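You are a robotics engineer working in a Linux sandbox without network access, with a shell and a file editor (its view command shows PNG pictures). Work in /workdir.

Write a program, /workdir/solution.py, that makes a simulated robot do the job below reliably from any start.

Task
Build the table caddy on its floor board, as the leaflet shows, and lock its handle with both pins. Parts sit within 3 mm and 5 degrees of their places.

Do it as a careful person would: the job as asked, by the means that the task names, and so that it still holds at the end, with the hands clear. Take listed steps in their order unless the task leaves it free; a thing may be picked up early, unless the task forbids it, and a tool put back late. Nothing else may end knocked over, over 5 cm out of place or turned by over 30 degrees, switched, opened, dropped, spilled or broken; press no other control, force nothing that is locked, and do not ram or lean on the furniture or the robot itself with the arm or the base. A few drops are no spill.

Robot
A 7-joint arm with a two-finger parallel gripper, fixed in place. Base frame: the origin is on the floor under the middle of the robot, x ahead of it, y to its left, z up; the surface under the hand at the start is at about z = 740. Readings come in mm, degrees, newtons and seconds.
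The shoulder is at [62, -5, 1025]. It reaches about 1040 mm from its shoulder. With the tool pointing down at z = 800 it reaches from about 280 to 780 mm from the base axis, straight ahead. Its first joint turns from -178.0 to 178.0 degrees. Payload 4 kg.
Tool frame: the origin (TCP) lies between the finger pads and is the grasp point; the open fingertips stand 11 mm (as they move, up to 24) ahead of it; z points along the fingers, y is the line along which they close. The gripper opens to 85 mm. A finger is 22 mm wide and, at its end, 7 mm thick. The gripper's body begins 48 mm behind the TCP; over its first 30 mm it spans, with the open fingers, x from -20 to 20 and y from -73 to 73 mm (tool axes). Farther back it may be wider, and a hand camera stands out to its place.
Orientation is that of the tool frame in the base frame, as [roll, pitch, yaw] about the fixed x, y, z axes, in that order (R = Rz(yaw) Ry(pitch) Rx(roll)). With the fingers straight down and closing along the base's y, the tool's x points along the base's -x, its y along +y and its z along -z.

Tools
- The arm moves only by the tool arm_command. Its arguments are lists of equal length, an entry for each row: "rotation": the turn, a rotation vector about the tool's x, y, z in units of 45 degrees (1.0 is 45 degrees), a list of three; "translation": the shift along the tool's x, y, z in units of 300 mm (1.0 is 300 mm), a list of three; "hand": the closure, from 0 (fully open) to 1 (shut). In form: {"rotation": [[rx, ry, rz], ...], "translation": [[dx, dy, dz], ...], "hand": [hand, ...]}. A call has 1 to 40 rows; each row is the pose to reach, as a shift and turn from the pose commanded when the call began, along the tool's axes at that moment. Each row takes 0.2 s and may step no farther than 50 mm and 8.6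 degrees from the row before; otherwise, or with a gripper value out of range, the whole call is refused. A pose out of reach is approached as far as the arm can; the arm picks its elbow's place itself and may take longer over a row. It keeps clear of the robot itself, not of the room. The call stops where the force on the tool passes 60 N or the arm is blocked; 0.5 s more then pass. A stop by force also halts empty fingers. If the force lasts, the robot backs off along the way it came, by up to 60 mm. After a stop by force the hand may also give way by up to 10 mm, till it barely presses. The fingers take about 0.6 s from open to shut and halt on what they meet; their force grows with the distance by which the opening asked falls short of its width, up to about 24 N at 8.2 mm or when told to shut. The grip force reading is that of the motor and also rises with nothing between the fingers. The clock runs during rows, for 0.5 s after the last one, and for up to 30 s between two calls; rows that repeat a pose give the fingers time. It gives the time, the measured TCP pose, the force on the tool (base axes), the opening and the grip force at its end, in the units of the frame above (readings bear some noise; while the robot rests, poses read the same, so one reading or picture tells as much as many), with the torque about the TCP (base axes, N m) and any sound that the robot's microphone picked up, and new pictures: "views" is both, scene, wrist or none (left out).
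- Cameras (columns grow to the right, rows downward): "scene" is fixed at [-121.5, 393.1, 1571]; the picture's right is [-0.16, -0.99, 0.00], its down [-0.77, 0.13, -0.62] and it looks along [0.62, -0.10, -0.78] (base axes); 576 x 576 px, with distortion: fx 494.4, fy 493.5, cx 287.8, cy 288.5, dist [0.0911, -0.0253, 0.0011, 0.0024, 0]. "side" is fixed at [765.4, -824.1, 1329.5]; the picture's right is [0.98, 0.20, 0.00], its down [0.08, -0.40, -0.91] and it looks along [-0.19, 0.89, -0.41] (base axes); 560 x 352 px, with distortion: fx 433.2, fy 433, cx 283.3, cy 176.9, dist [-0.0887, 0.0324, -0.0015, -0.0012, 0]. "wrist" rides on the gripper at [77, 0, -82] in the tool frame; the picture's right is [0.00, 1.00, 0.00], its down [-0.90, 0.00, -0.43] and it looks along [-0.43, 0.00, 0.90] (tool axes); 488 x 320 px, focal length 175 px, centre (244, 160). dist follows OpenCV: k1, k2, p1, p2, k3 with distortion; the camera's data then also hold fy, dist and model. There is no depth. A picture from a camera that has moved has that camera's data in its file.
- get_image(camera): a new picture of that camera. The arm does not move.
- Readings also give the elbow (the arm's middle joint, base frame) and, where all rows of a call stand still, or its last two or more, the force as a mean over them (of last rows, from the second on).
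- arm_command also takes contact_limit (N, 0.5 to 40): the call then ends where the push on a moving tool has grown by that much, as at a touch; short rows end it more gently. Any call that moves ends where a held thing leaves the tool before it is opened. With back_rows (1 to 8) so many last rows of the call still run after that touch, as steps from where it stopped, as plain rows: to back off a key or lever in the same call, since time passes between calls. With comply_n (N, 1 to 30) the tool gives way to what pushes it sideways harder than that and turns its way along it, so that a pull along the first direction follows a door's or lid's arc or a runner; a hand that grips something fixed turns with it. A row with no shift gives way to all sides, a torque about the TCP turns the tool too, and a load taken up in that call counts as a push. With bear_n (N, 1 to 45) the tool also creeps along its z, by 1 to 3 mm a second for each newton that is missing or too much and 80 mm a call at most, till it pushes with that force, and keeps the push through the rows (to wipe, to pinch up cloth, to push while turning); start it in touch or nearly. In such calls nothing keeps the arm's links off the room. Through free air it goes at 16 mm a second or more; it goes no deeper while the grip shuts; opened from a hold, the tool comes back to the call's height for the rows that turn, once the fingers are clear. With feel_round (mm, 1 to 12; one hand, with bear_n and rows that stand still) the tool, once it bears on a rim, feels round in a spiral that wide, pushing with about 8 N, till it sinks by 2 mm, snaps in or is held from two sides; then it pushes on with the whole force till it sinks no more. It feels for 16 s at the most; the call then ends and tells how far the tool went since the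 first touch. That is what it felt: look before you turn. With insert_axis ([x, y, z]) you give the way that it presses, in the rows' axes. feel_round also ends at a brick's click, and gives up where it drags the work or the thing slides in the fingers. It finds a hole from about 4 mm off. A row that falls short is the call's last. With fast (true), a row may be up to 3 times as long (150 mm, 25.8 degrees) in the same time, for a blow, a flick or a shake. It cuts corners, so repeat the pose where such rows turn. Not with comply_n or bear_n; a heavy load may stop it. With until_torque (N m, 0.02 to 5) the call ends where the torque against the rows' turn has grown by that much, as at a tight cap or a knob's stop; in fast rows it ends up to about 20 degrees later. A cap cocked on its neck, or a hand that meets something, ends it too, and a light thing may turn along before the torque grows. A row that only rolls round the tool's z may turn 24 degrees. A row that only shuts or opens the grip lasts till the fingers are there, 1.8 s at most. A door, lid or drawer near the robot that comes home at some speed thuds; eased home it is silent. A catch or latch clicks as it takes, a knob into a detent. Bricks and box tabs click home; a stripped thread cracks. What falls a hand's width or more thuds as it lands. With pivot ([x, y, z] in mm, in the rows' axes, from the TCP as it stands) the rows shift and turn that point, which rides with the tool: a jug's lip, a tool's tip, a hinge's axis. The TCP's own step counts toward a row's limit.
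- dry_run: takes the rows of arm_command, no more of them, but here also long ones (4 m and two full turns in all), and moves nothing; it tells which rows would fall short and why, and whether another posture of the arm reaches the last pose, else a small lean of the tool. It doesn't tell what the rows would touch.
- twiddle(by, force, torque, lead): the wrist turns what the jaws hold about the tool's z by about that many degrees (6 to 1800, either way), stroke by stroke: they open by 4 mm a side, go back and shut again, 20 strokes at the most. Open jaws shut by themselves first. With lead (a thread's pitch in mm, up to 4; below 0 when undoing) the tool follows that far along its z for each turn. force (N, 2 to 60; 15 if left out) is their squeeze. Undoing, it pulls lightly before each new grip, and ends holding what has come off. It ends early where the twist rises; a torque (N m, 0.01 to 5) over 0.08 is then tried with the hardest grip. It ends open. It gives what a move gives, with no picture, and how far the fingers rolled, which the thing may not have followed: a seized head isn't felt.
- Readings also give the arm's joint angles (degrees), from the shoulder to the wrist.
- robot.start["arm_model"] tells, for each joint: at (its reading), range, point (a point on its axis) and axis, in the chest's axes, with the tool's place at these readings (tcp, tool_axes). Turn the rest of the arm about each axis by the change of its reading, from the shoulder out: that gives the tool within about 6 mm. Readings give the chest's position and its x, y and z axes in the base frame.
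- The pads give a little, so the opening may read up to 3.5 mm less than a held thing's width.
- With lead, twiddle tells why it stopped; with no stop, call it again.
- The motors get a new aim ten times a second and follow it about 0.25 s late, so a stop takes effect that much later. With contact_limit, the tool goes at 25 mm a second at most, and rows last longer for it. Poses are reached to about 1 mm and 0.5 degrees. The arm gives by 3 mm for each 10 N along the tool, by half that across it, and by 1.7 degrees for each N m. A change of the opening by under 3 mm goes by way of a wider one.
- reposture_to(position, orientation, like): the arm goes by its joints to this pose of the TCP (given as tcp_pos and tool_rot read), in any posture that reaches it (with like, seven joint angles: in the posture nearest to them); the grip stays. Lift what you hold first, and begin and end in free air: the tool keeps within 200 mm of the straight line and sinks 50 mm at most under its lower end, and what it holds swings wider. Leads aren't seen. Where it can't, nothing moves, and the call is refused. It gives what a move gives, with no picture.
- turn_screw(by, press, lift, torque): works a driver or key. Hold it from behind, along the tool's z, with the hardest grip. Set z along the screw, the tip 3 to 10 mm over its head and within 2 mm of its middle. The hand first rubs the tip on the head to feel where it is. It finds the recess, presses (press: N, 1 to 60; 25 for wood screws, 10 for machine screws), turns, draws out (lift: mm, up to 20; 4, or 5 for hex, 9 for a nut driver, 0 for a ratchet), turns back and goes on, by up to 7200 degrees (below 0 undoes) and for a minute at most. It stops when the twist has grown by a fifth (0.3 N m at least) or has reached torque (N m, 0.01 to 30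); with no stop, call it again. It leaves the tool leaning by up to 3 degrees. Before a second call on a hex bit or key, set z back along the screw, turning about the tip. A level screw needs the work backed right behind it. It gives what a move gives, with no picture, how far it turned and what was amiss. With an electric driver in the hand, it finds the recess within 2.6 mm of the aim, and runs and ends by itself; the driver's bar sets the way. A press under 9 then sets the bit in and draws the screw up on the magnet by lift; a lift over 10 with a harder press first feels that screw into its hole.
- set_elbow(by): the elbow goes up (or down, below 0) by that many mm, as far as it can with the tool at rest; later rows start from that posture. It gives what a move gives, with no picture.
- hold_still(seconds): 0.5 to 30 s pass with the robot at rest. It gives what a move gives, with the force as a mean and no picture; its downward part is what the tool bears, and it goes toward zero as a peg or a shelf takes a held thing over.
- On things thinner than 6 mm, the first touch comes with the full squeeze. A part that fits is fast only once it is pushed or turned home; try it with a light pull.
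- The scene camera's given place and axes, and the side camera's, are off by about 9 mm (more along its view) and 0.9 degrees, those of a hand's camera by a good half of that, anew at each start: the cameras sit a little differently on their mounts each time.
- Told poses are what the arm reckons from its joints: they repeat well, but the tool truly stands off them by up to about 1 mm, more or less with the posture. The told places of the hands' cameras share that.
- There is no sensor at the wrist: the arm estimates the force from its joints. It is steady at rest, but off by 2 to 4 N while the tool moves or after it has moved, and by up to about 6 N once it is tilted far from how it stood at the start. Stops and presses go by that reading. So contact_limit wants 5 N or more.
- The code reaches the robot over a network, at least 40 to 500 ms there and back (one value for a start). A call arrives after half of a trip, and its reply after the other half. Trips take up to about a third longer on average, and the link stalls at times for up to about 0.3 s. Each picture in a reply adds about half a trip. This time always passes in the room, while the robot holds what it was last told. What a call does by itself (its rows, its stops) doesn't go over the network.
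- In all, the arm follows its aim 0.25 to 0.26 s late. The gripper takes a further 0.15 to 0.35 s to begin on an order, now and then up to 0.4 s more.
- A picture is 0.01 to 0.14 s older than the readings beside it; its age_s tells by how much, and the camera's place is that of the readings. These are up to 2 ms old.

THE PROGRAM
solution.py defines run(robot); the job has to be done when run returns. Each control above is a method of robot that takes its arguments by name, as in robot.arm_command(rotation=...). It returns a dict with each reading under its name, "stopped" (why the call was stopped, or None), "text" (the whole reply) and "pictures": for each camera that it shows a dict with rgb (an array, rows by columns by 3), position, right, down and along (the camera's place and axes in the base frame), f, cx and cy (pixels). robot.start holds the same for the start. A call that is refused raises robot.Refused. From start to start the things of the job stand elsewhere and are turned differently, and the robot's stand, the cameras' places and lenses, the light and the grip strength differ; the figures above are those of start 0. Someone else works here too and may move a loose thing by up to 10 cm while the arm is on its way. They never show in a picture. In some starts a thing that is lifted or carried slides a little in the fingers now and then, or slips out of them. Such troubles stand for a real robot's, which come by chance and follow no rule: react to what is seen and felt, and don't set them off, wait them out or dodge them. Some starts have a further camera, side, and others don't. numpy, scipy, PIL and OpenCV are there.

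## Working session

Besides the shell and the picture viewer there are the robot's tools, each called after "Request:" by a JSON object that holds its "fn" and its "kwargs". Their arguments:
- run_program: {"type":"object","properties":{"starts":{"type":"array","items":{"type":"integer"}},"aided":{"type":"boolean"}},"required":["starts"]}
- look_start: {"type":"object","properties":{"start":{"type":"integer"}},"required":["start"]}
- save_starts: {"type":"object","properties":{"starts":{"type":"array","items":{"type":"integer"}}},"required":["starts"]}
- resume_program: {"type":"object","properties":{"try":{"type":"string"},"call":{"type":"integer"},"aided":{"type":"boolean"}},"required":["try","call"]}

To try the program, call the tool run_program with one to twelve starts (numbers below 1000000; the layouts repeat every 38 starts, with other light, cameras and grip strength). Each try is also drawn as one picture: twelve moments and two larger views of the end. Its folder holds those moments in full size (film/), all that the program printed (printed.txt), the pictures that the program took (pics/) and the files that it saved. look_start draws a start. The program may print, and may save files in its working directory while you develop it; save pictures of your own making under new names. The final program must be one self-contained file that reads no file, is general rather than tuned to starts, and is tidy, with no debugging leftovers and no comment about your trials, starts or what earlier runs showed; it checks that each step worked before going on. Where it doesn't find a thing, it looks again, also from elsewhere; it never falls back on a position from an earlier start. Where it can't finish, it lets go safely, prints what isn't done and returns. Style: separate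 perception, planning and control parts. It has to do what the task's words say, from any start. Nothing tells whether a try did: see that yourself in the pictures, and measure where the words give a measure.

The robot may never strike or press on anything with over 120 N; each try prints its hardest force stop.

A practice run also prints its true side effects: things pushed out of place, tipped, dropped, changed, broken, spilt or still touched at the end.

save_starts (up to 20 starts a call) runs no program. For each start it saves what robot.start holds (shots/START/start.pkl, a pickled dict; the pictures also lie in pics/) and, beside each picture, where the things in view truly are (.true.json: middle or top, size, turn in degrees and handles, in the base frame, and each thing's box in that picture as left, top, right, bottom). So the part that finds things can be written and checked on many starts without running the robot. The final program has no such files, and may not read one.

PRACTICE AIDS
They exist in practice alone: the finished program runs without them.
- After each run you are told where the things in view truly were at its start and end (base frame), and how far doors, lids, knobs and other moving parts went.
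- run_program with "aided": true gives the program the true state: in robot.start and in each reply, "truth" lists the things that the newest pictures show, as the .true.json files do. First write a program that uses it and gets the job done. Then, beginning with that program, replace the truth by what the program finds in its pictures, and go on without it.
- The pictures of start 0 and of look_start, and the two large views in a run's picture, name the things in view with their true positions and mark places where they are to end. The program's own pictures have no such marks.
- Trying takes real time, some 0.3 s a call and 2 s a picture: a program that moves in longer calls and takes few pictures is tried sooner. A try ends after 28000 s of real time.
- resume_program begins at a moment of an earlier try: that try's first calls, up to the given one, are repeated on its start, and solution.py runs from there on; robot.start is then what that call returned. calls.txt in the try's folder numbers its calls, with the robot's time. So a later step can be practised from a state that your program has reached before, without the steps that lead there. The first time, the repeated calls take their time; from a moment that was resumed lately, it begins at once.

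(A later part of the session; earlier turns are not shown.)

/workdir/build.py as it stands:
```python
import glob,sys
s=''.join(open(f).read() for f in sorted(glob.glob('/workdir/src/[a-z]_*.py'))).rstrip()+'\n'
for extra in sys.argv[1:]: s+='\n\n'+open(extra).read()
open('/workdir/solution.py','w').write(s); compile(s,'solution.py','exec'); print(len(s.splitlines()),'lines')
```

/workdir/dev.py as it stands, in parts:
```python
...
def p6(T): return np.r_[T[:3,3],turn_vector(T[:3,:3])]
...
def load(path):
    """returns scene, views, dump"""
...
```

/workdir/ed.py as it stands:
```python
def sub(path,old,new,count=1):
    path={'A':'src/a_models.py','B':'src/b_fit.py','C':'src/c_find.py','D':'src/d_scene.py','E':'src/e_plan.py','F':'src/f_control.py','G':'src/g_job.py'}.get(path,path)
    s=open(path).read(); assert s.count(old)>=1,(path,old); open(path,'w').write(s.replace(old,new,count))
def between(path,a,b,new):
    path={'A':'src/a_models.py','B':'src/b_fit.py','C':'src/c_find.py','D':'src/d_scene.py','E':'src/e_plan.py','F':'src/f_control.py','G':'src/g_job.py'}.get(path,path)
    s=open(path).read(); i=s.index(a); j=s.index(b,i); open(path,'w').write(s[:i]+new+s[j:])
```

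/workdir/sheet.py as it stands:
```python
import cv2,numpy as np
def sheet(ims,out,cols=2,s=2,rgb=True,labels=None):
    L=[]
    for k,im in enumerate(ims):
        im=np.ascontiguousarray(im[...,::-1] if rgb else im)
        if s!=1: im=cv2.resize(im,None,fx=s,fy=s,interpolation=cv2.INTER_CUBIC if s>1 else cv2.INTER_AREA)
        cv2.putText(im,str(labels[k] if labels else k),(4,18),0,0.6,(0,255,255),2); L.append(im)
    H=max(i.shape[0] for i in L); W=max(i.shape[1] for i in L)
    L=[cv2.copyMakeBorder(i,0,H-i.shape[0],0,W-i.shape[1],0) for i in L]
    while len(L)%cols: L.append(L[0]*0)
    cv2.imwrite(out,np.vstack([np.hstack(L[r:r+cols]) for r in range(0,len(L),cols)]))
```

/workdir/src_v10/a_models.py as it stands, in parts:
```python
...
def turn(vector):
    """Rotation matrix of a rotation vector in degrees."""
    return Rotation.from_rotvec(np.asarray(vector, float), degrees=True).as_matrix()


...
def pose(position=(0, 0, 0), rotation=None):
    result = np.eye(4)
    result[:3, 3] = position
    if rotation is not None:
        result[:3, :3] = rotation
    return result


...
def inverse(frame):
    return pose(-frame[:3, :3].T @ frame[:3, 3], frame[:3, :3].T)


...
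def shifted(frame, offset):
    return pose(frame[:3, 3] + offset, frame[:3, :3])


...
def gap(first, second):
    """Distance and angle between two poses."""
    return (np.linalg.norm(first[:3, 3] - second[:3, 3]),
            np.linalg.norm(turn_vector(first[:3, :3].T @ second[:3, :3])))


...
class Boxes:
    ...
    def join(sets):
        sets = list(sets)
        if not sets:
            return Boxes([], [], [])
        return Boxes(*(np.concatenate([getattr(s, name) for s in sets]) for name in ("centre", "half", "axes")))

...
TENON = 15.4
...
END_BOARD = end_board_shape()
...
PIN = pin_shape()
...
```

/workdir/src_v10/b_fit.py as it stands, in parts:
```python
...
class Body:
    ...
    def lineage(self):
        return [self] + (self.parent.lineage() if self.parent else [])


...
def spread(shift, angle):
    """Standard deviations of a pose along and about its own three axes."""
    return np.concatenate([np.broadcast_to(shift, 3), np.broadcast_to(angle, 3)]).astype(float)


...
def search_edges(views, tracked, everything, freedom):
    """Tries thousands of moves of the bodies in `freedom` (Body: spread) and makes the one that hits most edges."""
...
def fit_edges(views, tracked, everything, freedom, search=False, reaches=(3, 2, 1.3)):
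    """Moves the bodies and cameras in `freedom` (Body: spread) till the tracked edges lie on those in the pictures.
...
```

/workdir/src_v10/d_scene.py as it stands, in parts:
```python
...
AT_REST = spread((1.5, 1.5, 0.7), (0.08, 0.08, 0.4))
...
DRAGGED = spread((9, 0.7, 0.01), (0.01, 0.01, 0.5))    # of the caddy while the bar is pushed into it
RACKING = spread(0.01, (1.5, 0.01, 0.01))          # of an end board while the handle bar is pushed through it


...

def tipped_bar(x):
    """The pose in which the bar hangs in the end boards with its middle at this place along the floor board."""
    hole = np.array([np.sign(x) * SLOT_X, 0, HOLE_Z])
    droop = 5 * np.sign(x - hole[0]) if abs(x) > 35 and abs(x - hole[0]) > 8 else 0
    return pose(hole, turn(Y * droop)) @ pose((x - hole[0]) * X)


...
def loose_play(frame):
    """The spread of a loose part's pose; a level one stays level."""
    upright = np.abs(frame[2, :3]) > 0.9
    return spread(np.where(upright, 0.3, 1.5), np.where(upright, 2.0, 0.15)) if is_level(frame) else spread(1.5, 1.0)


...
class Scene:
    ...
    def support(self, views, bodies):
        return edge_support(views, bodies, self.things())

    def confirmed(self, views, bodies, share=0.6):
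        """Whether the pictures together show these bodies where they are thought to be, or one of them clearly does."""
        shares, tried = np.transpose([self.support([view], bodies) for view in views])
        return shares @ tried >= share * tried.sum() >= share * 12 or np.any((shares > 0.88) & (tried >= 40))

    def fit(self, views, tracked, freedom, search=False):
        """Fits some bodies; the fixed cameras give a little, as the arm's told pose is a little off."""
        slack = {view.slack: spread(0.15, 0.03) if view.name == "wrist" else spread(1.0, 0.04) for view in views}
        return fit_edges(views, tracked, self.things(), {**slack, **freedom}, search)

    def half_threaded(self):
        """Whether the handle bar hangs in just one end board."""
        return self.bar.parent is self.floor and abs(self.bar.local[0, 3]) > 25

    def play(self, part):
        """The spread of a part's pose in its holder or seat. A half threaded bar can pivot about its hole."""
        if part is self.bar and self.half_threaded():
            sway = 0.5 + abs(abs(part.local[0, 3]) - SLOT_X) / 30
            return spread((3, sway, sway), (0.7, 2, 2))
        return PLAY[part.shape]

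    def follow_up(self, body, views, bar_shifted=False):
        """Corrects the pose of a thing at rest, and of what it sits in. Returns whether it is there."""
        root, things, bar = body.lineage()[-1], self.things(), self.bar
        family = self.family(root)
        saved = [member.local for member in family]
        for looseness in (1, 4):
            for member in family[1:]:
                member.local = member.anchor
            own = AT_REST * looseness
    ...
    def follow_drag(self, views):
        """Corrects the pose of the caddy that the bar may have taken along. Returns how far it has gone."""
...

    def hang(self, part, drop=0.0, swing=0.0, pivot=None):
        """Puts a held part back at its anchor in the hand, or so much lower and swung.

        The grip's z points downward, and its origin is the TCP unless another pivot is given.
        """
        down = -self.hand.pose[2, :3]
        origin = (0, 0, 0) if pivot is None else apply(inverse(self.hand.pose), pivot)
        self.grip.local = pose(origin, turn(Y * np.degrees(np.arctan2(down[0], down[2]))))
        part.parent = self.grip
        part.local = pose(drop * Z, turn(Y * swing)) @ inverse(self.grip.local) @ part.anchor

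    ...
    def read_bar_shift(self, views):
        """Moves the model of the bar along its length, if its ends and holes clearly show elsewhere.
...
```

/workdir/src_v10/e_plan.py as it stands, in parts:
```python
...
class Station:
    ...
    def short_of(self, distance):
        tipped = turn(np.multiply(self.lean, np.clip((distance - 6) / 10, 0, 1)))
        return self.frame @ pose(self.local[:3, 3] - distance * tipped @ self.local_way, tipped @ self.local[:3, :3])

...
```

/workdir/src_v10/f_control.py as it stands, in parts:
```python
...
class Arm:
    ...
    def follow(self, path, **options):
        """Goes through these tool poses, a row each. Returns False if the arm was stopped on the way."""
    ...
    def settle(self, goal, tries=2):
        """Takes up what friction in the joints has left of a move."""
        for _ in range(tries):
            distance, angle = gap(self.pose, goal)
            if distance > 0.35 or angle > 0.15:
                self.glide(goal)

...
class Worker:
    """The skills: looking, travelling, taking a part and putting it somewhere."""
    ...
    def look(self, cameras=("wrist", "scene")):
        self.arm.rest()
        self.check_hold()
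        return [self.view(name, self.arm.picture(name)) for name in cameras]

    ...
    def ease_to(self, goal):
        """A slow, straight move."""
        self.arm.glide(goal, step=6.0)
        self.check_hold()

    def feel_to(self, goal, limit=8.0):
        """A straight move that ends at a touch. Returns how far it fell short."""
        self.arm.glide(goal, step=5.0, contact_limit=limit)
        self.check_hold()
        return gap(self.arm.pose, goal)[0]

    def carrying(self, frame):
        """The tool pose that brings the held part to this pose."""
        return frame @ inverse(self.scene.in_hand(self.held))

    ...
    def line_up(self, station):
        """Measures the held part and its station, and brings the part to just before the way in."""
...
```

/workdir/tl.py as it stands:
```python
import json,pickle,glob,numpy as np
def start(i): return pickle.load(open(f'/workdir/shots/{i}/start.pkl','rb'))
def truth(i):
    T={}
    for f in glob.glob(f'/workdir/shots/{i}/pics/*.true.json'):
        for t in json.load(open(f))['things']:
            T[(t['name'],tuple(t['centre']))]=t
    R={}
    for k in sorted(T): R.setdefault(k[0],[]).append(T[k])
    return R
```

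```bash
cd /workdir && cat x_rim.py; cat dev.py; sed -n 160,300p src/a_models.py
```

```text
def _trials(s,shape,plan):
    goals=[[Station(local,parent,depth=SEAT_DEPTH[shape])] for parent,local in s.open_seats(shape)]
    st=s.fetch(s.spare(shape),goals); part=s.held; s.hover(st)
    for y,yaw,amp in plan:
        s.line_up(st)
        def tool(d,dy=0): return s.carrying(st.short_of(d)@flat(0,y+dy,0,yaw))
        s.feel_to(tool(37.5),9.0); s.arm.settle(tool(37.5)); f0=s.scene.floor.pose
        stop=s.feel_to(tool(21),9.0)>3
        if amp and not stop:
            n=18; s.arm.follow([tool(21-7*i/n,amp*np.sin(2*np.pi*i/6)) for i in range(1,n+1)])
            F=_D['last']['force']
        else: F=''
        if not stop: s.feel_to(tool(8),9.0)
        short=s.to_go(st); before=part.pose; views=s.look(); hold=s.measure_hold(st,views); s.scene.follow_up(s.scene.floor,views)
        proud=apply(st.pose-part.pose,part.shape.corners)@st.way_in
        print(_NAMES[shape][-4:],y,yaw,'amp',amp,'short',round(short,1),'proud',np.round([proud.min(),proud.max()],1),'slid'*bool(hold.slid),'floor',np.round(_p6(inverse(f0)@s.scene.floor.pose)[[0,1,5]],1))
        s.ease_to(s.carrying(st.short_of(max(proud.max(),0)+2))); s.ease_to(s.carrying(st.short_of(44))); s.ease_to(s.hovering(st))
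    s.put(st)
def _build(s):
    s.fit_part(END_BOARD); s.fit_part(END_BOARD); s.fit_part(RAIL)
    plan=[(y,yaw,a) for y,yaw in ((1.0,0),(-1.0,0),(1.7,0),(-1.7,0),(0,0.8),(0,-0.8),(2.4,0),(-2.4,0)) for a in (0,1.8)]
    _trials(s,RAIL,plan)
    _trials(s,DIVIDER,[(y,0,a) for y in (1.2,-1.2,2.0,-2.0) for a in (0,1.8)])
Job.build=_build
import glob,pickle,sys,time
exec(''.join(open(f).read() for f in sorted(glob.glob('/workdir/src/[a-z]_*.py'))))
from tl import start,truth
from sheet import sheet
np.set_printoptions(suppress=True,precision=2,linewidth=170)
CAM_IN_TOOL=None
def tool_of(r): return pose(r['tcp_pos'],Rotation.from_euler('xyz',r['tool_rot'],degrees=True).as_matrix())
def overlay(view,bodies,everything=None,s=3,crop=None,meas=False):
    im=cv2.resize(view.rgb,None,fx=s,fy=s,interpolation=cv2.INTER_CUBIC)
    S=EdgeSamples(view,bodies,solids_of(everything or bodies))
    if S.count:
        off,con=S.measure(1.5)
        for p,o,c in zip(S.pixels,off,con):
            q=(p+0.5)*s-0.5
            cv2.circle(im,(int(round(q[0]*16)),int(round(q[1]*16))),10,(0,255,0) if abs(o)<0.6 and c>0.04 else (255,0,255),-1,cv2.LINE_AA,4)
        if crop=='auto':
            lo=np.maximum(S.pixels.min(0)-12,0).astype(int); hi=(S.pixels.max(0)+12).astype(int); crop=(lo[0],lo[1],hi[0],hi[1])
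    if crop is not None and crop!='auto': im=im[crop[1]*s:crop[3]*s,crop[0]*s:crop[2]*s]
    return im
def p6(T): return np.r_[T[:3,3],turn_vector(T[:3,:3])]
def true_bodies(i):
    t=truth(i); B={}
    f=t['caddy floor'][0]; B['floor']=Body('floor',FLOOR,flat(*f['centre'][:2],756,f['yaw']))
    e=t['end board']; d=t['short divider'][0]; mid=np.mean([x['centre'] for x in e],0); 
    for yaw in (d['yaw'],d['yaw']+180):
        K=flat(*d['centre'][:2],749,yaw)@flat(30,85,0)
        if np.linalg.norm(apply(K,(-27.5,45,0))[:2]-mid[:2])<30: B['end kit']=Body('end kit',END_KIT,K)
    r=t['side rail']; mid=np.mean([x['centre'] for x in r],0); yaw=wrap(2*(r[0]['yaw']-90+45))/2-45
    B['rail kit']=Body('rail kit',RAIL_KIT,flat(*mid[:2],749,yaw)@flat(-44,0,0))
    for n,(sh,k,loc) in PARTS.items(): B[n]=Body(n,sh,loc.copy(),B[k])
    if 'handle bar' in t:
        b=t['handle bar'][0]; B['bar']=Body('bar',BAR,flat(*b['centre'],b['yaw']))
    return B

def load(path):
    """returns scene, views, dump"""
    d=pickle.load(open(path,'rb')); st=d['state']
    hand=Body('hand',None); sc=Scene({'pictures':st['mounts']},hand); sc.usual={k:tuple(v) for k,v in st['usual'].items()}
    B={b.name:b for b in [sc.hand,sc.grip,sc.floor,sc.leaflet,*sc.kits.values(),*sc.parts.values()]}
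    for n,(loc,par,pl) in st['bodies'].items():
        B[n].local=loc.copy(); B[n].parent=B[par] if par else None
        if pl: sc.placed.add(B[n])
        B[n].anchor=st.get('anchors',{}).get(n,B[n].local)
    for n,m in st['mounts'].items(): sc.mounts[n].local=m.copy()
    views=[]
    for v in d['views']:
        T=v['told']
        pic=dict(rgb=cv2.imdecode(v['png'],1),right=T[:3,0],down=T[:3,1],along=T[:3,2],position=T[:3,3],f=v['focal'][0],fy=v['focal'][1],cx=v['centre'][0]+0.5,cy=v['centre'][1]+0.5,dist=v['dist'])
        views.append(View(v['name'],pic,sc.mounts[v['name']],Boxes(*v['boxes'])))
    sc.B=B
    for v in views:
        if len(sc.usual[v.name])==2: sc.usual[v.name]+=(usual_colour(v)[2],)
    return sc,views,d
def rectify(view,frame,z,xr,yr,s=6):
    xs=np.arange(xr[0],xr[1],1/s); ys=np.arange(yr[1],yr[0],-1/s)
    g=np.stack(np.meshgrid(xs,ys),-1); P=apply(frame,np.dstack([g,np.full(g.shape[:2],z)]))
    px=view.project(P)[0].astype(np.float32)
    return cv2.remap(view.rgb,px,None,cv2.INTER_CUBIC)
# ======================================================================================
# Models
# ======================================================================================

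TABLE_Z = 740.0
TABLE = Boxes.span((-2000, 2000), (-2000, 2000), (TABLE_Z - 50, TABLE_Z))
SLOT_X = 95.0          # end boards from the middle of the floor
RAIL_Y = 42.0          # side rails from the middle of the floor
RAIL_Z = 42.0          # middle of rails and divider above the floor
HOLE_Z = 145.0         # the handle's axis above the floor
END_TOP = 171.0
TENON = 15.4
LAP = 18.0             # the depth of each of two notches that cross
PIN_X = 106.0          # pin holes from the middle of the handle bar
PIN_SHANK = 24.0
PIN_HEAD = 32.0
LEAFLET_LEAN = 28.5
LEAFLET_HEIGHT = 301.0


class Shape:
    """A rigid thing: its edges (two ends, two face normals), its solid boxes and its wood."""

    def __init__(self, wood, edges, boxes, twins=()):
        self.wood = wood
        self.edges = np.array(edges, float).reshape(-1, 4, 3)
        self.boxes = Boxes.join(boxes)
        self.twins = [np.eye(4)] + [pose(rotation=turn(axis * 180)) for axis in twins]
        self.corners = self.boxes.corners()
        self.low, self.high = self.corners.min(0), self.corners.max(0)
        self.middle = (self.low + self.high) / 2
        self.long_axis = np.eye(3)[np.argmax(self.high - self.low)]


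def prism_edges(outline, half, frame=np.eye(4)):
    """Edges of an x-z outline (anticlockwise; clockwise for a hole) drawn out along y."""
    points = np.array([(x, 0.0, z) for x, z in outline])
    following = np.roll(points, -1, axis=0)
    normals = unit(np.cross(Y, following - points))
    edges = []
    for i, (a, b, normal) in enumerate(zip(points, following, normals)):
        edges += [(a + side * half * Y, b + side * half * Y, normal, side * Y) for side in (-1, 1)]
        if normal @ normals[i - 1] < 0.9:
            edges.append((a - half * Y, a + half * Y, normal, normals[i - 1]))
    return [(*apply(frame, edge[:2]), *(np.array(edge[2:]) @ frame[:3, :3].T)) for edge in edges]


def post_edges(rings, frame=np.eye(4)):
    """Edges of a stack of rectangles (half x, half y, z), lowest first."""
    signs = np.array([(1, -1), (1, 1), (-1, 1), (-1, -1)])
    points = np.array([[(sx * hx, sy * hy, z) for sx, sy in signs] for hx, hy, z in rings], float)
    sides = unit(np.cross(np.roll(points, -1, axis=1)[:-1] - points[:-1], points[1:] - points[:-1]))
    faces = np.concatenate([np.tile(-Z, (1, 4, 1)), sides, np.tile(Z, (1, 4, 1))])
    edges = []
    for level, i in itertools.product(range(len(rings)), range(4)):
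        edges.append((points[level, i], points[level, (i + 1) % 4], faces[level, i], faces[level + 1, i]))
        if level:
            edges.append((points[level - 1, i], points[level, i], faces[level, i], faces[level, i - 1]))
    return [(*apply(frame, edge[:2]), *(np.array(edge[2:]) @ frame[:3, :3].T)) for edge in edges]


def mirrored(right_half):
    return list(right_half) + [(-x, z) for x, z in reversed(right_half)]


def opening(x, z, half_x, half_z):
    return [(x - half_x, z - half_z), (x - half_x, z + half_z), (x + half_x, z + half_z), (x + half_x, z - half_z)]


def both_sides(x, y, z):
    return [Boxes.span(np.multiply(x, side), y, z) for side in (-1, 1)]


def floor_shape():
    """Origin in the middle of the top face; x is the long way."""
    lying = pose((0, 0, -8), turn(X * 90))
    edges = prism_edges(mirrored([(120, -56), (120, 56)]), 8, lying)
    for side in (-1, 1):
        rim = prism_edges(opening(side * SLOT_X, 0, 6.3, 20.3), 8, lying)
        edges += [edge for edge in rim if min(edge[0][2], edge[1][2]) > -1]
    z = (-16, 0)
    boxes = [Boxes.span((-88.7, 88.7), (-56, 56), z), Boxes.span((-120, 120), (20.3, 56), z),
             Boxes.span((-120, 120), (-56, -20.3), z), *both_sides((101.3, 120), (-56, 56), z)]
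    return Shape("orange", edges, boxes, [Z])


def end_board_shape():
    """Origin in the middle of the shoulder line above the tenon; y is the thickness."""
    outline = mirrored([(20, -TENON), (20, 0), (56, 0), (56, 60), (47.4, 60), (46.35, 59), (46.35, 42), (37.65, 42),
                        (37.65, 59), (36.6, 60), (33, 60), (20, 115), (20, 158), (17, 166), (10, END_TOP)])
    edges = [edge for edge in prism_edges(outline, 6) if max(edge[0][2], edge[1][2]) > -0.1
             and min(edge[0][2], edge[1][2]) > -0.1]
    edges += post_edges([(19, 4.5, -TENON), (20, 6, 1.8 - TENON), (20, 6, 0)])[:-8]
    edges += [(np.array([sx * 20, sy * 6, 1.8 - TENON]), np.array([sx * 20, sy * 6, 0]), sx * X, sy * Y)
              for sx in (-1, 1) for sy in (-1, 1)]
    edges += prism_edges(opening(0, HOLE_Z, 8.5, 8.5), 6)
    y = (-6, 6)
    boxes = [Boxes.span((-20, 20), y, (1.8 - TENON, HOLE_Z - 8.5)), Boxes.span((-19, 19), (-4.5, 4.5), (-TENON, 0)),
             Boxes.span((-56, 56), y, (0, 42)), Boxes.span((-37.6, 37.6), y, (42, 59.6)),
             Boxes.span((-16.5, 16.5), y, (HOLE_Z + 8.5, 166)), Boxes.span((-10, 10), y, (166, END_TOP)),
             *both_sides((46.4, 56), y, (42, 59.8)), *both_sides((8.5, 20), y, (HOLE_Z - 8.5, 158.5))]
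    boxes += [Boxes.beam((side * 26.2, 0, 58.4), (side * 13.2, 0, 113.4), Y, 6, 7) for side in (-1, 1)]
    return Shape("orange", edges, boxes, [Z])


def slat_shape(half_length, notch_x, notch_half, top_notch):
    """A side rail or the divider. Origin in its middle; y is the thickness; the two notches face down."""
    inner, outer = notch_x - notch_half, notch_x + notch_half
    half = [(inner - 1.2, -18), (inner, -16.8), (inner, 0), (outer, 0), (outer, -16.8), (outer + 1.2, -18),
            (half_length, -18), (half_length, 14), (half_length - 4, 18)]
    if top_notch:
        half += [(top_notch + 1.2, 18), (top_notch, 16.8), (top_notch, 0)]
    y = (-4, 4)
    boxes = [Boxes.span((-inner, inner), y, (-18, 0)), *both_sides((outer, half_length), y, (-18, 14)),
             *both_sides((top_notch + 0.6 if top_notch else 0, half_length - 3.8), y, (0, 18))]
    return Shape("pale", prism_edges(mirrored(half), 4), boxes, [Z])


def bar_shape():
    """Origin in its middle; x is the long way and the pin holes run along z."""
    edges = post_edges([(5.3, 5.3, -124.9), (8, 8, -120), (8, 8, 120), (5.3, 5.3, 124.9)], pose(rotation=turn(Y * 90)))
    for side in (-1, 1):
        rim = prism_edges(opening(side * PIN_X, 0, 3.3, 3.3), 8, pose(rotation=turn(X * 90)))
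        edges += [edge for edge in rim if abs(edge[0][2] - edge[1][2]) < 1]
    boxes = [Boxes.span((-120, 120), (-8, 8), (-8, 8)), Boxes.span((-124.9, 124.9), (-5.3, 5.3), (-5.3, 5.3))]
    return Shape("yellow", edges, boxes, [X, Y, Z])


def pin_shape():
    """Origin under the head; y is the thickness. Its edges are rounded, so it looks a little smaller than it is."""
    tip, taper = 0.3 - PIN_SHANK, 4 - PIN_SHANK
    edges = post_edges([(7.5, 3.5, 0.5), (7.5, 3.5, PIN_HEAD - 0.5)])
    edges += [edge for edge in post_edges([(1.4, 1.4, tip), (2.65, 2.65, taper), (2.65, 2.65, 0)])
              if min(edge[0][2], edge[1][2]) < -1]
    boxes = [Boxes.span((-7.5, 7.5), (-3.5, 3.5), (0.5, PIN_HEAD - 0.5)),
             Boxes.span((-2.65, 2.65), (-2.65, 2.65), (taper, 0.5)), Boxes.span((-1.4, 1.4), (-1.4, 1.4), (tip, 0))]
    return Shape("dark", edges, boxes, [Z])


def parts_board_shape(holders, pockets=()):
    """Origin in the middle of the board's top.
```

```bash
cd /workdir && cat > x_hole.py <<'EOF'
def _tr(name): return [t for t in _D['truth'] if t['name']==name]
def _st(s,station):
    w=station.way_in; f=_tr('caddy floor'); e=sorted(_tr('end board'),key=lambda t:np.dot(t['centre'],w)); b=_tr('handle bar')
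    o=_D.setdefault('o',np.array(f[0]['centre']))
    rel=lambda t:f"{(t['centre']-o)@w:.1f}/{t['centre'][2]:.1f}/{t['tilt']}"
    return ' '.join(k+rel(t) for k,L in (('f',f),('e',e),('b',b)) for t in L)
_eh=Worker.enter_hole
def _enter(s,station):
    if abs(station.local[0,3])>1 or _D.get('did'): return _eh(s,station)
    _D['did']=1
    s.look(); print(_tr('caddy floor')[0]); print('start',_st(s,station))
    for up,amp in [(0,0),(0,1.5),(-1.5,0),(-1.5,1.5),(1.5,0),(1.5,1.5)]:
        s.line_up(station)
        def tool(way,dz=0): return shifted(s.carrying(station.short_of(station.depth+way)),(up+dz)*Z)
        s.ease_to(tool(1.5)); s.arm.settle(tool(1.5)); s.look(); a=_st(s,station)
        if amp: s.arm.follow([tool(1.5-15.5*i/24,amp*np.sin(np.pi*i/3)) for i in range(1,25)])
        else: s.feel_to(tool(-14),7.0)
        v=s.look(); print(up,amp,a,'=>',_st(s,station),'dz',round((s.arm.pose-tool(-14))[2,3],1))
        s.ease_to(tool(8)); s.scene.follow_drag(s.look())
    raise SystemExit
Worker.enter_hole=_enter
_run2=run
def run(robot):
    try: _run2(robot)
    except SystemExit: pass
EOF
python build.py x_debug.py x_hole.py
```

```text
2772 lines
```

Request:
{"fn": "run_program", "kwargs": {"starts": [532,529], "aided": true}}

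```text
start 532: the program ran to its end; ended at 543 s after 409 calls; force stops 0; side effects: caddy handle is still touched; picture: runs/035_start532/film.png
truly, at the start (base frame, mm): caddy floor middle [510.0, 331.0, 748.0], turned 70.0 degrees; end board middle [244.0, 601.0, 845.0], turned 51.0 degrees; side rail middle [692.0, 91.0, 767.0], turned 37.0 degrees; end board middle [295.0, 560.0, 845.0], turned 51.0 degrees; side rail middle [727.0, 45.0, 767.0], turned 37.0 degrees; short divider middle [186.0, 480.0, 767.0], turned -39.0 degrees; handle bar middle [686.0, 148.0, 757.0], turned -144.0 degrees; locking pin middle [280.0, 438.0, 779.0], turned -39.0 degrees; locking pin middle [330.0, 500.0, 779.0], turned -39.0 degrees; caddy leaflet middle [683.0, 514.0, 873.0], turned -45.0 degrees; parts board middle [263.0, 528.0, 757.0], turned -39.0 degrees; parts board middle [683.0, 103.0, 750.0], turned -53.0 degrees
truly, at the end (base frame, mm): caddy floor middle [510.0, 327.0, 748.0], turned 70.0 degrees; end board middle [477.0, 236.0, 838.0], turned -20.0 degrees; side rail middle [470.0, 341.0, 800.0], turned 70.0 degrees; end board middle [542.0, 415.0, 834.0], turned -20.0 degrees; side rail middle [549.0, 312.0, 800.0], turned 70.0 degrees; short divider middle [510.0, 326.0, 800.0], turned -20.0 degrees; handle bar middle [496.0, 287.0, 905.0], turned -110.0 degrees; locking pin middle [280.0, 437.0, 779.0], turned -38.0 degrees; locking pin middle [330.0, 500.0, 779.0], turned -38.0 degrees; caddy leaflet middle [683.0, 514.0, 873.0], turned -45.0 degrees; parts board middle [683.0, 103.0, 750.0], turned -52.0 degrees; parts board middle [263.0, 528.0, 757.0], turned -38.0 degrees
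{'name': 'caddy floor', 'centre': [510.0, 331.0, 748.0], 'size': [240.0, 112.0, 16.0], 'yaw': 70.0, 'tilt': 0, 'foot_top_z': [740.0, 756.0]}
start f0.0/748.0/0 e-93.5/834.0/1 e95.3/834.0/0 b-44.7/901.0/1
0 0 f0.0/748.0/0 e-91.9/835.0/2 e97.3/834.0/2 b-37.8/902.0/0 => f0.0/748.0/0 e-91.9/835.0/3 e98.6/834.0/3 b-22.0/902.0/0 dz -0.2
0 1.5 f-3.2/748.0/0 e-99.3/835.0/0 e91.2/834.0/0 b-41.2/903.0/0 => f-3.2/748.0/0 e-98.3/834.0/0 e91.2/834.0/0 b-26.3/902.0/0 dz -0.6
-1.5 0 f-3.2/748.0/0 e-99.0/834.0/0 e91.4/834.0/0 b-41.7/899.0/1 => f0.3/748.0/0 e-90.5/834.0/3 e100.0/834.0/3 b-28.1/899.0/2 dz 0.2
-1.5 1.5 f0.3/748.0/0 e-93.3/834.0/1 e95.9/834.0/0 b-37.9/901.0/0 => f0.3/748.0/0 e-90.1/834.0/3 e100.3/834.0/3 b-24.0/901.0/0 dz 0.2
1.5 0 f0.3/748.0/0 e-92.3/836.0/1 e97.2/834.0/1 b-36.9/904.0/0 => f0.3/748.0/0 e-90.1/836.0/3 e99.4/834.0/2 b-22.0/903.0/0 dz -0.9
1.5 1.5 f-2.8/748.0/0 e-98.7/838.0/0 e91.4/834.0/0 b-41.8/905.0/1 => f-2.8/748.0/0 e-93.7/837.0/3 e95.8/834.0/3 b-26.0/904.0/1 dz -1.3

start 529: the program ran to its end; ended at 628 s after 423 calls; force stops 0; side effects: caddy handle is still touched; picture: runs/035_start529/film.png
truly, at the start (base frame, mm): caddy floor middle [390.0, 383.0, 748.0], turned -150.0 degrees; end board middle [146.0, 614.0, 845.0], turned 42.0 degrees; side rail middle [606.0, 117.0, 767.0], turned 38.0 degrees; end board middle [190.0, 566.0, 845.0], turned 42.0 degrees; side rail middle [642.0, 71.0, 767.0], turned 38.0 degrees; short divider middle [70.0, 505.0, 767.0], turned -48.0 degrees; handle bar middle [598.0, 195.0, 757.0], turned -135.0 degrees; locking pin middle [156.0, 448.0, 779.0], turned -48.0 degrees; locking pin middle [215.0, 501.0, 779.0], turned -48.0 degrees; parts board middle [153.0, 540.0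, 757.0], turned -48.0 degrees
truly, at the end (base frame, mm): caddy floor middle [395.0, 387.0, 748.0], turned -150.0 degrees; end board middle [310.0, 337.0, 834.0], turned -60.0 degrees; side rail middle [372.0, 423.0, 798.0], turned 30.0 degrees; end board middle [474.0, 433.0, 834.0], turned -60.0 degrees; side rail middle [414.0, 350.0, 798.0], turned 30.0 degrees; short divider middle [393.0, 387.0, 798.0], turned -60.0 degrees; handle bar middle [356.0, 365.0, 901.0], turned 30.0 degrees; locking pin middle [156.0, 448.0, 779.0], turned -48.0 degrees; locking pin middle [215.0, 502.0, 779.0], turned -48.0 degrees; caddy leaflet middle [577.0, 549.0, 873.0], turned -45.0 degrees; parts board middle [153.0, 540.0, 757.0], turned -48.0 degrees; parts board middle [597.0, 129.0, 750.0], turned -53.0 degrees
{'name': 'caddy floor', 'centre': [389.0, 383.0, 748.0], 'size': [240.0, 112.0, 16.0], 'yaw': -150.0, 'tilt': 0, 'foot_top_z': [740.0, 756.0]}
start f0.0/748.0/0 e-94.6/834.0/0 e95.4/834.0/0 b-43.7/901.0/1
0 0 f0.0/748.0/0 e-93.0/834.0/1 e95.3/834.0/0 b-37.0/901.0/0 => f0.0/748.0/0 e-91.6/834.0/2 e98.4/834.0/2 b-22.3/901.0/0 dz 0.6
0 1.5 f0.0/748.0/0 e-95.1/834.0/0 e94.9/834.0/0 b-38.3/901.0/1 => f0.9/748.0/0 e-90.2/834.0/3 e99.9/834.0/3 b-23.0/901.0/0 dz 0.8
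-1.5 0 f0.9/748.0/0 e-93.8/834.0/1 e95.4/834.0/0 b-36.9/900.0/1 => f7.2/748.0/0 e-84.3/834.0/3 e105.7/834.0/3 b-21.7/900.0/1 dz -0.1
-1.5 1.5 f7.2/748.0/0 e-85.1/836.0/2 e104.1/834.0/2 b-30.1/902.0/1 => f7.2/748.0/0 e-83.7/835.0/3 e106.3/834.0/3 b-14.5/902.0/0 dz 1.0
1.5 0 f7.2/748.0/0 e-85.9/837.0/2 e103.3/834.0/1 b-30.0/904.0/1 => f7.2/748.0/0 e-85.0/836.0/3 e105.5/834.0/3 b-15.2/903.0/0 dz -0.7
1.5 1.5 f7.2/748.0/0 e-87.8/834.0/0 e102.2/834.0/0 b-30.9/902.0/0 => f7.2/748.0/0 e-87.8/834.0/0 e102.2/834.0/0 b-15.6/901.0/0 dz -0.5
```

```bash
cd /workdir && cat src/b_fit.py
```

```text
# ======================================================================================
# Perception
# ======================================================================================

class Body:
    """A thing in the room. Its pose is kept relative to the thing that it sits in, if any."""

    def __init__(self, name, shape, local=None, parent=None):
        self.name, self.shape, self.parent = name, shape, parent
        self.local = np.eye(4) if local is None else local
        self.anchor = self.local        # where it was set down; its play in a socket is reckoned from there

    @property
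    def pose(self):
        return self.parent.pose @ self.local if self.parent else self.local

    def put(self, frame, parent=None):
        self.parent = parent
        self.local = self.anchor = inverse(parent.pose) @ frame if parent else frame

    def boxes(self):
        return self.shape.boxes.moved(self.pose)

    def middle(self):
        return apply(self.pose, self.shape.middle)

    def lineage(self):
        return [self] + (self.parent.lineage() if self.parent else [])


class View:
    """A picture with its camera. `mount` is a Body whose pose corrects the camera's told place."""

    def __init__(self, name, picture, mount, robot_boxes):
        self.name, self.mount, self.robot_boxes = name, mount, robot_boxes
        self.rgb = np.asarray(picture["rgb"])
        self.image = self.rgb.astype(np.float32)
        axes = np.column_stack([picture["right"], picture["down"], picture["along"]])
        self.told = pose(picture["position"], Rotation.from_matrix(axes).as_matrix())
        self.focal = np.array([picture["f"], picture.get("fy") or picture["f"]], float)
        self.centre = np.array([picture["cx"], picture["cy"]], float) - 0.5    # told from the first pixel's corner
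        self.distortion = np.array(picture["dist"], float) if picture.get("dist") is not None else np.zeros(5)
        self.size = np.array(self.rgb.shape[1::-1])
        self.slack = Body("slack", None)

    @property
    def pose(self):
        return self.told @ self.mount.local @ self.slack.local

    def project(self, points):
        """Pixel places (far outside for what is behind or beside the camera) and camera coordinates."""
        local = apply(inverse(self.pose), points)
        plane = local[..., :2] / np.maximum(local[..., 2:], 1.0)
        x, y = plane[..., 0], plane[..., 1]
        k1, k2, p1, p2, k3 = self.distortion
        r2 = x * x + y * y
        scale = 1 + r2 * (k1 + r2 * (k2 + r2 * k3))
        bent = np.stack([x * scale + 2 * p1 * x * y + p2 * (r2 + 2 * x * x),
                         y * scale + p1 * (r2 + 2 * y * y) + 2 * p2 * x * y], axis=-1)
        outside = (local[..., 2] < 15) | (r2 > 1.4 * np.sum((self.size / 2 / self.focal) ** 2))
        return np.where(outside[..., None], -1e4, bent * self.focal + self.centre), local

    def shows(self, pixels, margin=3):
        return np.all((pixels >= margin) & (pixels <= self.size - 1 - margin), axis=-1)

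    def sees(self, points, solids):
        """Which points lie in the picture with nothing in front of them."""
        seen = self.shows(self.project(points)[0])
        seen[seen] = ~Boxes.join([solids, self.robot_boxes]).hide(self.pose[:3, 3], points[seen])
        return seen


def lookup(image, pixels):
    """Bilinear values of an image at an (n, m, 2) array of pixel places."""
    pixels = pixels.astype(np.float32)
    blocks = [cv2.remap(image, pixels[i:i + 30000], None, cv2.INTER_LINEAR, borderMode=cv2.BORDER_REPLICATE)
              for i in range(0, len(pixels), 30000)]
    return np.concatenate(blocks)


class EdgeSamples:
    """Points on the edges of some bodies that a view should show."""

    def __init__(self, view, bodies, solids, spacing=3.0):
        self.view, self.bodies = view, bodies
        eye = view.pose[:3, 3]
        columns = []
        for index, body in enumerate(bodies):
            edges = body.shape.edges
            local_eye = apply(inverse(body.pose), eye)
            middles = edges[:, :2].mean(1)
            facing = np.einsum("eki,ei->ek", edges[:, 2:], unit(local_eye - middles))
            along = edges[:, 1] - edges[:, 0]
            sight = middles - local_eye
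            breadth = np.linalg.norm(np.cross(along, unit(sight)), axis=1)
            pixels = view.focal[0] * breadth / np.linalg.norm(sight, axis=1)
            counts = np.where((facing.max(1) > 0) & (pixels > 2.5), np.clip(pixels / spacing, 1, 70), 0).astype(int)
            edge = np.repeat(np.arange(len(edges)), counts)
            rank = np.arange(len(edge)) - np.repeat(np.cumsum(counts) - counts, counts)
            inset = np.minimum(0.8 / pixels[edge], 0.3)
            share = inset + (1 - 2 * inset) * (rank + 0.5) / counts[edge]
            points = edges[edge, 0] + share[:, None] * along[edge]
            lifted = apply(body.pose, points + 0.15 * unit(edges[edge, 2] + edges[edge, 3]))
            keep = view.sees(lifted, solids) if len(edge) else np.zeros(0, bool)
            columns.append((np.full(keep.sum(), index), edge[keep] + 1000 * index, points[keep],
                            unit(along[edge[keep]]), facing[edge[keep]].min(1) < 0.03))
        self.owner, self.edge, self.points, self.directions, self.outline = (np.concatenate(c) for c in zip(*columns))
        self.count = len(self.owner)
        if self.count:
            self.place()
            crowding = self.nearest_parallel()
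            self.blur = np.minimum(crowding, 3.5 - crowding).clip(0)
            _, edge, members = np.unique(self.edge, return_inverse=True, return_counts=True)
            self.shared_variance = members[edge] * (0.12 + 0.45 * self.blur) ** 2    # one edge's samples err alike

    def place(self):
        frames = np.array([body.pose for body in self.bodies])[self.owner]
        self.world = np.einsum("nij,nj->ni", frames[:, :3, :3], self.points) + frames[:, :3, 3]
        self.pixels, self.local = self.view.project(self.world)
        ahead = self.view.project(self.world + 0.2 * np.einsum("nij,nj->ni", frames[:, :3, :3], self.directions))[0]
        self.tangent = unit(ahead - self.pixels)
        self.normal = self.tangent[:, ::-1] * (-1, 1)

    def nearest_parallel(self):
        """Pixels from each sample to the next edge beside it; close edges blur into one."""
        pairs = cKDTree(self.pixels).query_pairs(5.0, output_type="ndarray")
        i, j = np.concatenate([pairs, pairs[:, ::-1]]).T
        offset = self.pixels[j] - self.pixels[i]
        beside = ((self.edge[i] != self.edge[j]) & (np.abs(np.sum(self.tangent[i] * self.tangent[j], axis=1)) > 0.9)
                  & (np.abs(np.sum(offset * self.tangent[i], axis=1)) < 2.2))
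        distance = np.full(self.count, 9.0)
        np.minimum.at(distance, i[beside], np.abs(np.sum(offset * self.normal[i], axis=1))[beside])
        return distance

    def profile(self, reach):
        """Places along each sample's normal, half a pixel apart, with the picture's slope and contrast there."""
        self.place()
        steps = np.arange(-np.ceil(reach) - 2, np.ceil(reach) + 2.01, 0.5)
        line = self.pixels[:, None] + steps[:, None] * self.normal[:, None]
        colours = sum(lookup(self.view.image, line + shift * self.tangent[:, None]) for shift in (-1, 0, 1)) / 3
        slope = np.linalg.norm(colours[:, 3:] - colours[:, :-3], axis=2)
        level = (colours[:, 1:-2].mean(2) + colours[:, 2:-1].mean(2)) / 2
        return (steps[3:] + steps[:-3]) / 2, slope, slope / (level + 40)

    def measure(self, reach):
        """Offset along the normal to the likeliest edge in the picture, and that edge's contrast."""
        places, slope, contrast = self.profile(reach)
        places, middle, contrast = places[1:-1], slope[:, 1:-1], contrast[:, 1:-1]
        peak = (middle >= slope[:, :-2]) & (middle > slope[:, 2:]) & (np.abs(places) <= reach + 0.25)
        merit = np.where(peak, np.minimum(contrast, 0.35) * np.exp(-0.8 * (places / reach) ** 2), 0)
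        best, rows = merit.argmax(1), np.arange(self.count)
        left, top, right = (slope[rows, best + k] for k in range(3))
        offset = places[best] + 0.25 * (right - left) / np.maximum(2 * top - left - right, 1e-6)
        return offset, np.where(merit[rows, best] > 0, contrast[rows, best], 0.0)

    def jacobian(self, unknowns):
        """Pixels along each sample's normal for each mm and degree that the unknown bodies and cameras move."""
        x, y, z = self.local.T
        scaled = self.normal * self.view.focal / z[:, None]
        pull = np.column_stack([scaled, -(scaled[:, 0] * x + scaled[:, 1] * y) / z]) @ self.view.pose[:3, :3].T
        movers = [(mover, mover.pose, 1, self.owner == i)
                  for i, body in enumerate(self.bodies) for mover in body.lineage()]
        movers += [(mover, self.view.pose, -1, slice(None)) for mover in (self.view.mount, self.view.slack)]
        rows = np.zeros((self.count, len(unknowns), 6))
        for mover, frame, sign, which in movers:
            if mover in unknowns:
                moment = np.cross(self.world[which] - frame[:3, 3], pull[which]) * np.radians(1)
                axes = frame[:3, :3]
                rows[which, unknowns.index(mover)] = sign * np.hstack([pull[which] @ axes, moment @ axes])
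        return rows.reshape(self.count, -1)


def spread(shift, angle):
    """Standard deviations of a pose along and about its own three axes."""
    return np.concatenate([np.broadcast_to(shift, 3), np.broadcast_to(angle, 3)]).astype(float)


def solids_of(bodies):
    return Boxes.join(body.boxes() for body in bodies).grown(-0.05)


def visible_edges(views, bodies, everything):
    solids = solids_of(everything)
    return [samples for samples in (EdgeSamples(view, bodies, solids) for view in views) if samples.count]


def move_by(unknowns, step):
    for body, change in zip(unknowns, step.reshape(-1, 6)):
        body.local = body.local @ pose(change[:3], turn(change[3:]))


def search_edges(views, tracked, everything, freedom):
    """Tries thousands of moves of the bodies in `freedom` (Body: spread) and makes the one that hits most edges."""
    unknowns, deviation = list(freedom), np.concatenate(list(freedom.values()))
    samples = visible_edges(views, tracked, everything)
    if not samples:
        return
    random, reach = np.random.default_rng(0), 40
    rows = np.concatenate([s.jacobian(unknowns) for s in samples]) * deviation
    strength = np.concatenate([np.minimum(s.profile(reach)[2] / 0.2, 1) * (0.5 + 0.5 * s.outline[:, None])
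                               for s in samples])
    chosen = random.permutation(np.nonzero(np.linalg.norm(rows, axis=1) > 0.5)[0])[:500]
    if len(chosen) < 6:
        return
    rows, strength = rows[chosen], strength[chosen].astype(np.float32)
    trials = np.vstack([np.zeros(len(deviation)), 1.3 * random.normal(size=(4000, len(deviation)))])
    for pixels in (5.0, 3.0, 2.0, 1.2, 0.7, 0.4):
        blurred = cv2.GaussianBlur(strength, (41, 1), max(pixels, 1.0))
        columns = np.clip(np.round(2 * trials @ rows.T + strength.shape[1] // 2).astype(int), 0, strength.shape[1] - 1)
        merit = blurred[np.arange(len(rows)), columns].mean(1) - 0.003 * np.sum(trials ** 2, axis=1)
        best = trials[np.argsort(-merit)[:40]]
        shape = np.linalg.inv(rows.T @ rows / len(rows) / (0.6 * pixels) ** 2 + 6 * np.eye(len(deviation)))
        noise = random.normal(size=(1600, len(deviation))) @ np.linalg.cholesky(shape).T
        trials = np.vstack([best, np.repeat(best, 40, axis=0) + noise])
    move_by(unknowns, best[0] * deviation)


def fit_edges(views, tracked, everything, freedom, search=False, reaches=(3, 2, 1.3)):
    """Moves the bodies and cameras in `freedom` (Body: spread) till the tracked edges lie on those in the pictures.

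    Returns the remaining standard deviations of each of them.
    """
    unknowns = list(freedom)
    prior = [body.local.copy() for body in unknowns]
    stiffness = np.concatenate(list(freedom.values())) ** -2.0
    normal_matrix = np.diag(stiffness)
    if search:
        search_edges(views, tracked, everything, freedom)
    for reach in reaches:
        samples = visible_edges(views, tracked, everything)
        for _ in range(2 if samples else 0):
            offsets, contrast = np.concatenate([s.measure(reach) for s in samples], axis=1)
            rows = np.concatenate([s.jacobian(unknowns) for s in samples])
            variance = (0.15 + 0.02 / np.maximum(contrast, 1e-3)) ** 2
            variance += np.concatenate([s.shared_variance for s in samples])
            changes = [inverse(start) @ body.local for start, body in zip(prior, unknowns)]
            drift = np.concatenate([np.r_[c[:3, 3], turn_vector(c[:3, :3])] for c in changes])
            step = np.zeros(len(stiffness))
            for width in (1.0, 0.5, 0.3, 0.3):
                weights = (contrast > 0.04) / variance / (1 + ((offsets - rows @ step) / (width * reach)) ** 2) ** 2
                normal_matrix = rows.T @ (rows * weights[:, None]) + np.diag(stiffness)
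                step = np.linalg.solve(normal_matrix, rows.T @ (weights * offsets) - stiffness * drift)
            move_by(unknowns, step)
    return dict(zip(unknowns, np.sqrt(np.diag(np.linalg.inv(normal_matrix))).reshape(-1, 6)))


def edge_mask(view, bodies):
    """1 where an edge of these bodies runs through the picture, else 0."""
    mask = np.zeros(view.rgb.shape[:2], np.float32)
    for samples in visible_edges([view], bodies, bodies) if bodies else []:
        strokes = samples.pixels[:, None] + np.array([[-1.5], [1.5]]) * samples.tangent[:, None]
        cv2.polylines(mask, np.round(strokes).astype(np.int32), False, 1)
    return cv2.GaussianBlur(mask, (3, 3), 0)


def edge_support(views, bodies, everything, masks=None):
    """The share of these bodies' outlines that the pictures confirm, and how many points were tried.

    `masks` gives, for each view, the edges that other things account for; these prove nothing.
    """
    found = tried = 0
    for samples in visible_edges(views, bodies, everything):
        offset, contrast = samples.measure(1.5)
        telling = samples.outline & (lookup(masks[samples.view], samples.pixels[None])[0] < 0.3 if masks else True)
        found += np.sum((np.clip(contrast / 0.08, 0, 1) * (np.abs(offset) < 0.8 + 0.5 * samples.blur))[telling])
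        tried += np.sum(telling)
    return found / max(tried, 1), tried
```

```bash
cd /workdir && cat > e25.py <<'EOF'
from ed import *
sub('D','''RACKING = spread(0.01, (1.5, 0.01, 0.01))          # of an end board while the handle bar is pushed through it
''','''LEANS = (0, 1.6, -1.6, 3.2, -3.2)                   # of both end boards in their slots, when the bar rubs in them
OWN_LEAN = spread(0.01, (0.8, 0.01, 0.01))          # of each of them beyond that
''')
sub('D','''def tipped_bar(x):''','''def racked(part, lean):
    """A part's place in the caddy when the end boards lean in their slots and take the slats along."""
    foot = np.array([part.anchor[0, 3], 0, -TENON / 2])
    leaning = pose(foot, turn(Y * lean)) @ pose(-foot) @ part.anchor
    return leaning if part.shape is END_BOARD else pose(leaning[:3, 3], part.anchor[:3, :3])


def tipped_bar(x):''')
between('D','    def follow_up(self','    def hang(self','''    def read_lean(self, views, freedom):
        """Searches for the caddy at each lean of its end boards and keeps the one that the pictures show best."""
        things, start, outcomes = self.things(), self.floor.local, []
        caddy = [body for body in self.family(self.floor) if self.bar not in body.lineage()]
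        for lean in LEANS:
            self.floor.local = start
            for part in caddy[1:]:
                part.local = racked(part, lean)
            fit_edges(views, caddy, things, {self.floor: freedom}, search=True, reaches=(1.5,))
            outcomes.append((self.support(views, caddy)[0] - 0.005 * abs(lean), [body.local for body in caddy]))
        for body, local in zip(caddy, max(outcomes, key=lambda outcome: outcome[0])[1]):
            body.local = local
        for board in (part for part in caddy if part.shape is END_BOARD):
            search_edges(views, [board], things, {board: OWN_LEAN})

    def follow_up(self, body, views, bar_shifted=False, dragged=False):
        """Corrects the pose of a thing at rest, and of what it sits in. Returns whether it is there."""
        root, things, bar = body.lineage()[-1], self.things(), self.bar
        family = self.family(root)
        saved = [member.local for member in family]
        for looseness in (1, 4):
            for member in family[1:]:
                member.local = member.anchor
            own = AT_REST * looseness
            if root in self.parts.values():
                own = loose_play(root.pose) if root.shape is PIN and looseness == 1 else spread(1.5, 1.0) * looseness
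            if root is self.floor and (bar.parent is self.grip or self.half_threaded()):
                self.read_lean(views, DRAGGED if dragged and looseness == 1 else own)
            elif looseness > 1:
                search_edges(views, family, things, {root: own})
            if bar in family[1:] and (bar_shifted or self.half_threaded()):
                search_edges(views, [bar], things, {bar: self.play(bar) + 2 * np.eye(6)[0]})
            freedom = {root: own, **{member: self.play(member) for member in family[1:]}}
            self.fit(views, family, freedom)
            if bar in family[1:] and self.family(bar) == [bar] and self.read_bar_shift(views):
                self.fit(views, family, freedom)
            covered = len(self.family(body)) > 1 and self.support(views, [body])[1] < 12    # what sits in it will do
            if (covered or self.confirmed(views, [body], 0.7)) and self.confirmed(views, family, 0.72):
                if bar in family[1:]:
                    bar.anchor = shifted(bar.anchor, (bar.local - bar.anchor)[0, 3] * X)
                return True
            for member, local in zip(family, saved):
                member.local = local
        return False

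    def follow_drag(self, views):
        """Corrects the pose of the caddy that the bar may have taken along. Returns how far it has gone."""
        before = self.floor.pose
        return gap(before, self.floor.pose)[0] if self.follow_up(self.floor, views, dragged=True) else np.inf

''')
EOF
python e25.py && cat > t70.py <<'EOF'
from dev import *
import re
for run,calls in (('034_start532',(257,261,265,277,281,293,313,329,334,340,346,352)),('033_start518',(300,312,316,324,328,332)),('034_start528',(261,267,279,283)),('034_start529',(325,329))):
    for c in calls:
        sc,views,d=load(f'runs/{run}/d{c:03d}_up.pkl'); f0=sc.floor.pose; t=time.process_time()
        r=sc.follow_up(sc.floor,views,dragged=True); t=time.process_time()-t
        fam=sc.family(sc.floor)
        leans=[np.degrees(np.arcsin(p.local[0,2])) for p in fam if p.shape is END_BOARD]
        print(run,c,r,p6(inverse(f0)@sc.floor.pose)[[0,1,5]],np.round(leans,1),[f'{a:.2f}/{n}' for v in views for a,n in [sc.support([v],fam)]],[f'{a:.2f}/{n}' for v in views for a,n in [sc.support([v],[sc.floor])]],f'{t:.1f}s', np.round(sc.floor.pose[:2,3],1))
EOF
export OMP_NUM_THREADS=1 OPENBLAS_NUM_THREADS=1; python t70.py
```

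```text
034_start532 257 True [2.05 0.04 0.08] [-2.6 -2.7] ['0.97/288', '0.94/305'] ['1.00/9', '0.93/84'] 0.9s [508.7 329.8]
034_start532 261 True [0.96 0.03 0.02] [-2.  -2.1] ['0.98/289', '0.90/309'] ['0.76/9', '0.82/86'] 0.8s [509.3 330.5]
034_start532 265 True [0.7  0.1  0.01] [0.2 0.1] ['0.98/258', '0.91/306'] ['1.00/3', '0.90/86'] 0.9s [509.4 330.5]
034_start532 277 True [-3.91  0.34  0.21] [-3.  -2.9] ['0.96/250', '0.93/315'] ['1.00/1', '0.89/86'] 0.9s [511.  333.9]
034_start532 281 True [ 1.41  0.08 -0.1 ] [2.8 2.9] ['0.99/250', '0.95/283'] ['0.00/0', '0.94/77'] 0.9s [511.1 334.1]
034_start532 293 True [2.03 0.02 0.09] [-2.9 -2.9] ['0.96/248', '0.94/315'] ['1.00/2', '0.96/86'] 0.9s [512.1 336.2]
034_start532 313 True [-0.51  0.23  0.  ] [-3.3 -3.4] ['0.97/245', '0.91/319'] ['1.00/2', '0.81/86'] 0.9s [511.9 335.2]
034_start532 329 True [-3.77  0.98  0.14] [-3.1 -3.1] ['0.98/247', '0.94/319'] ['0.00/1', '0.95/86'] 0.9s [513.9 338.7]
034_start532 334 True [-27.61  -0.09   0.12] [-3.3 -3.2] ['0.96/255', '0.88/315'] ['1.00/1', '0.71/84'] 0.9s [521.3 359.8]
034_start532 340 True [-26.66  -0.25   0.05] [-3.4 -3.3] ['0.93/240', '0.91/309'] ['0.00/1', '0.85/84'] 0.9s [520.8 359. ]
034_start532 346 False [0. 0. 0.] [ 0.2 -2.7] ['0.60/212', '0.54/322'] ['0.71/18', '0.61/86'] 1.5s [512.2 333.7]
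034_start532 352 True [-26.51  -0.11   0.11] [-3.4 -3.1] ['0.95/244', '0.92/317'] ['0.00/1', '0.89/84'] 0.8s [520.9 358.8]
033_start518 300 True [-1.27 -0.03 -0.07] [1.5 1. ] ['0.96/278', '0.88/338'] ['0.00/0', '0.77/72'] 0.9s [425.6 459.8]
033_start518 312 False [0. 0. 0.] [0.7 0.1] ['0.69/283', '0.60/332'] ['0.00/0', '0.50/72'] 1.8s [426.  460.4]
033_start518 316 True [-1.1  -0.36 -0.19] [-2.4 -2.1] ['0.98/271', '0.87/335'] ['0.00/0', '0.71/70'] 1.0s [425.5 459.4]
033_start518 324 False [0. 0. 0.] [-2.5 -2.8] ['0.66/258', '0.61/329'] ['0.30/14', '0.50/70'] 1.9s [424.9 458.9]
033_start518 328 True [-0.17 -0.28  0.15] [-2.3 -2.1] ['0.96/280', '0.88/337'] ['0.00/0', '0.71/70'] 2.0s [425.  458.5]
033_start518 332 False [0. 0. 0.] [-2.5 -2.3] ['0.92/261', '0.71/331'] ['0.00/0', '0.59/70'] 2.0s [424.4 458.1]
034_start528 261 True [-0.08 -0.21 -0.01] [2.2 2.2] ['0.96/304', '0.92/379'] ['0.87/11', '0.80/88'] 1.0s [440.6 413.9]
034_start528 267 True [-2.45  0.02 -0.12] [3. 3.] ['0.97/297', '0.91/384'] ['1.00/9', '0.79/89'] 1.0s [440.1 413.7]
034_start528 279 True [-1.2   0.12 -0.  ] [2.  1.5] ['0.95/277', '0.94/378'] ['0.80/5', '0.77/88'] 1.0s [440.2 413.9]
034_start528 283 True [-0.97  0.07 -0.01] [2.7 2.4] ['0.95/266', '0.92/382'] ['0.89/5', '0.74/89'] 1.1s [440.  413.9]
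034_start529 325 True [ 0.18 -0.05  0.13] [3.4 3.5] ['0.85/284', '0.90/293'] ['0.88/25', '0.64/72'] 1.0s [412.6 399.3]
034_start529 329 True [ 0.7  -0.11  0.28] [-2.8 -2.6] ['0.97/285', '0.96/290'] ['0.88/34', '0.93/75'] 1.0s [413.  399.5]
```

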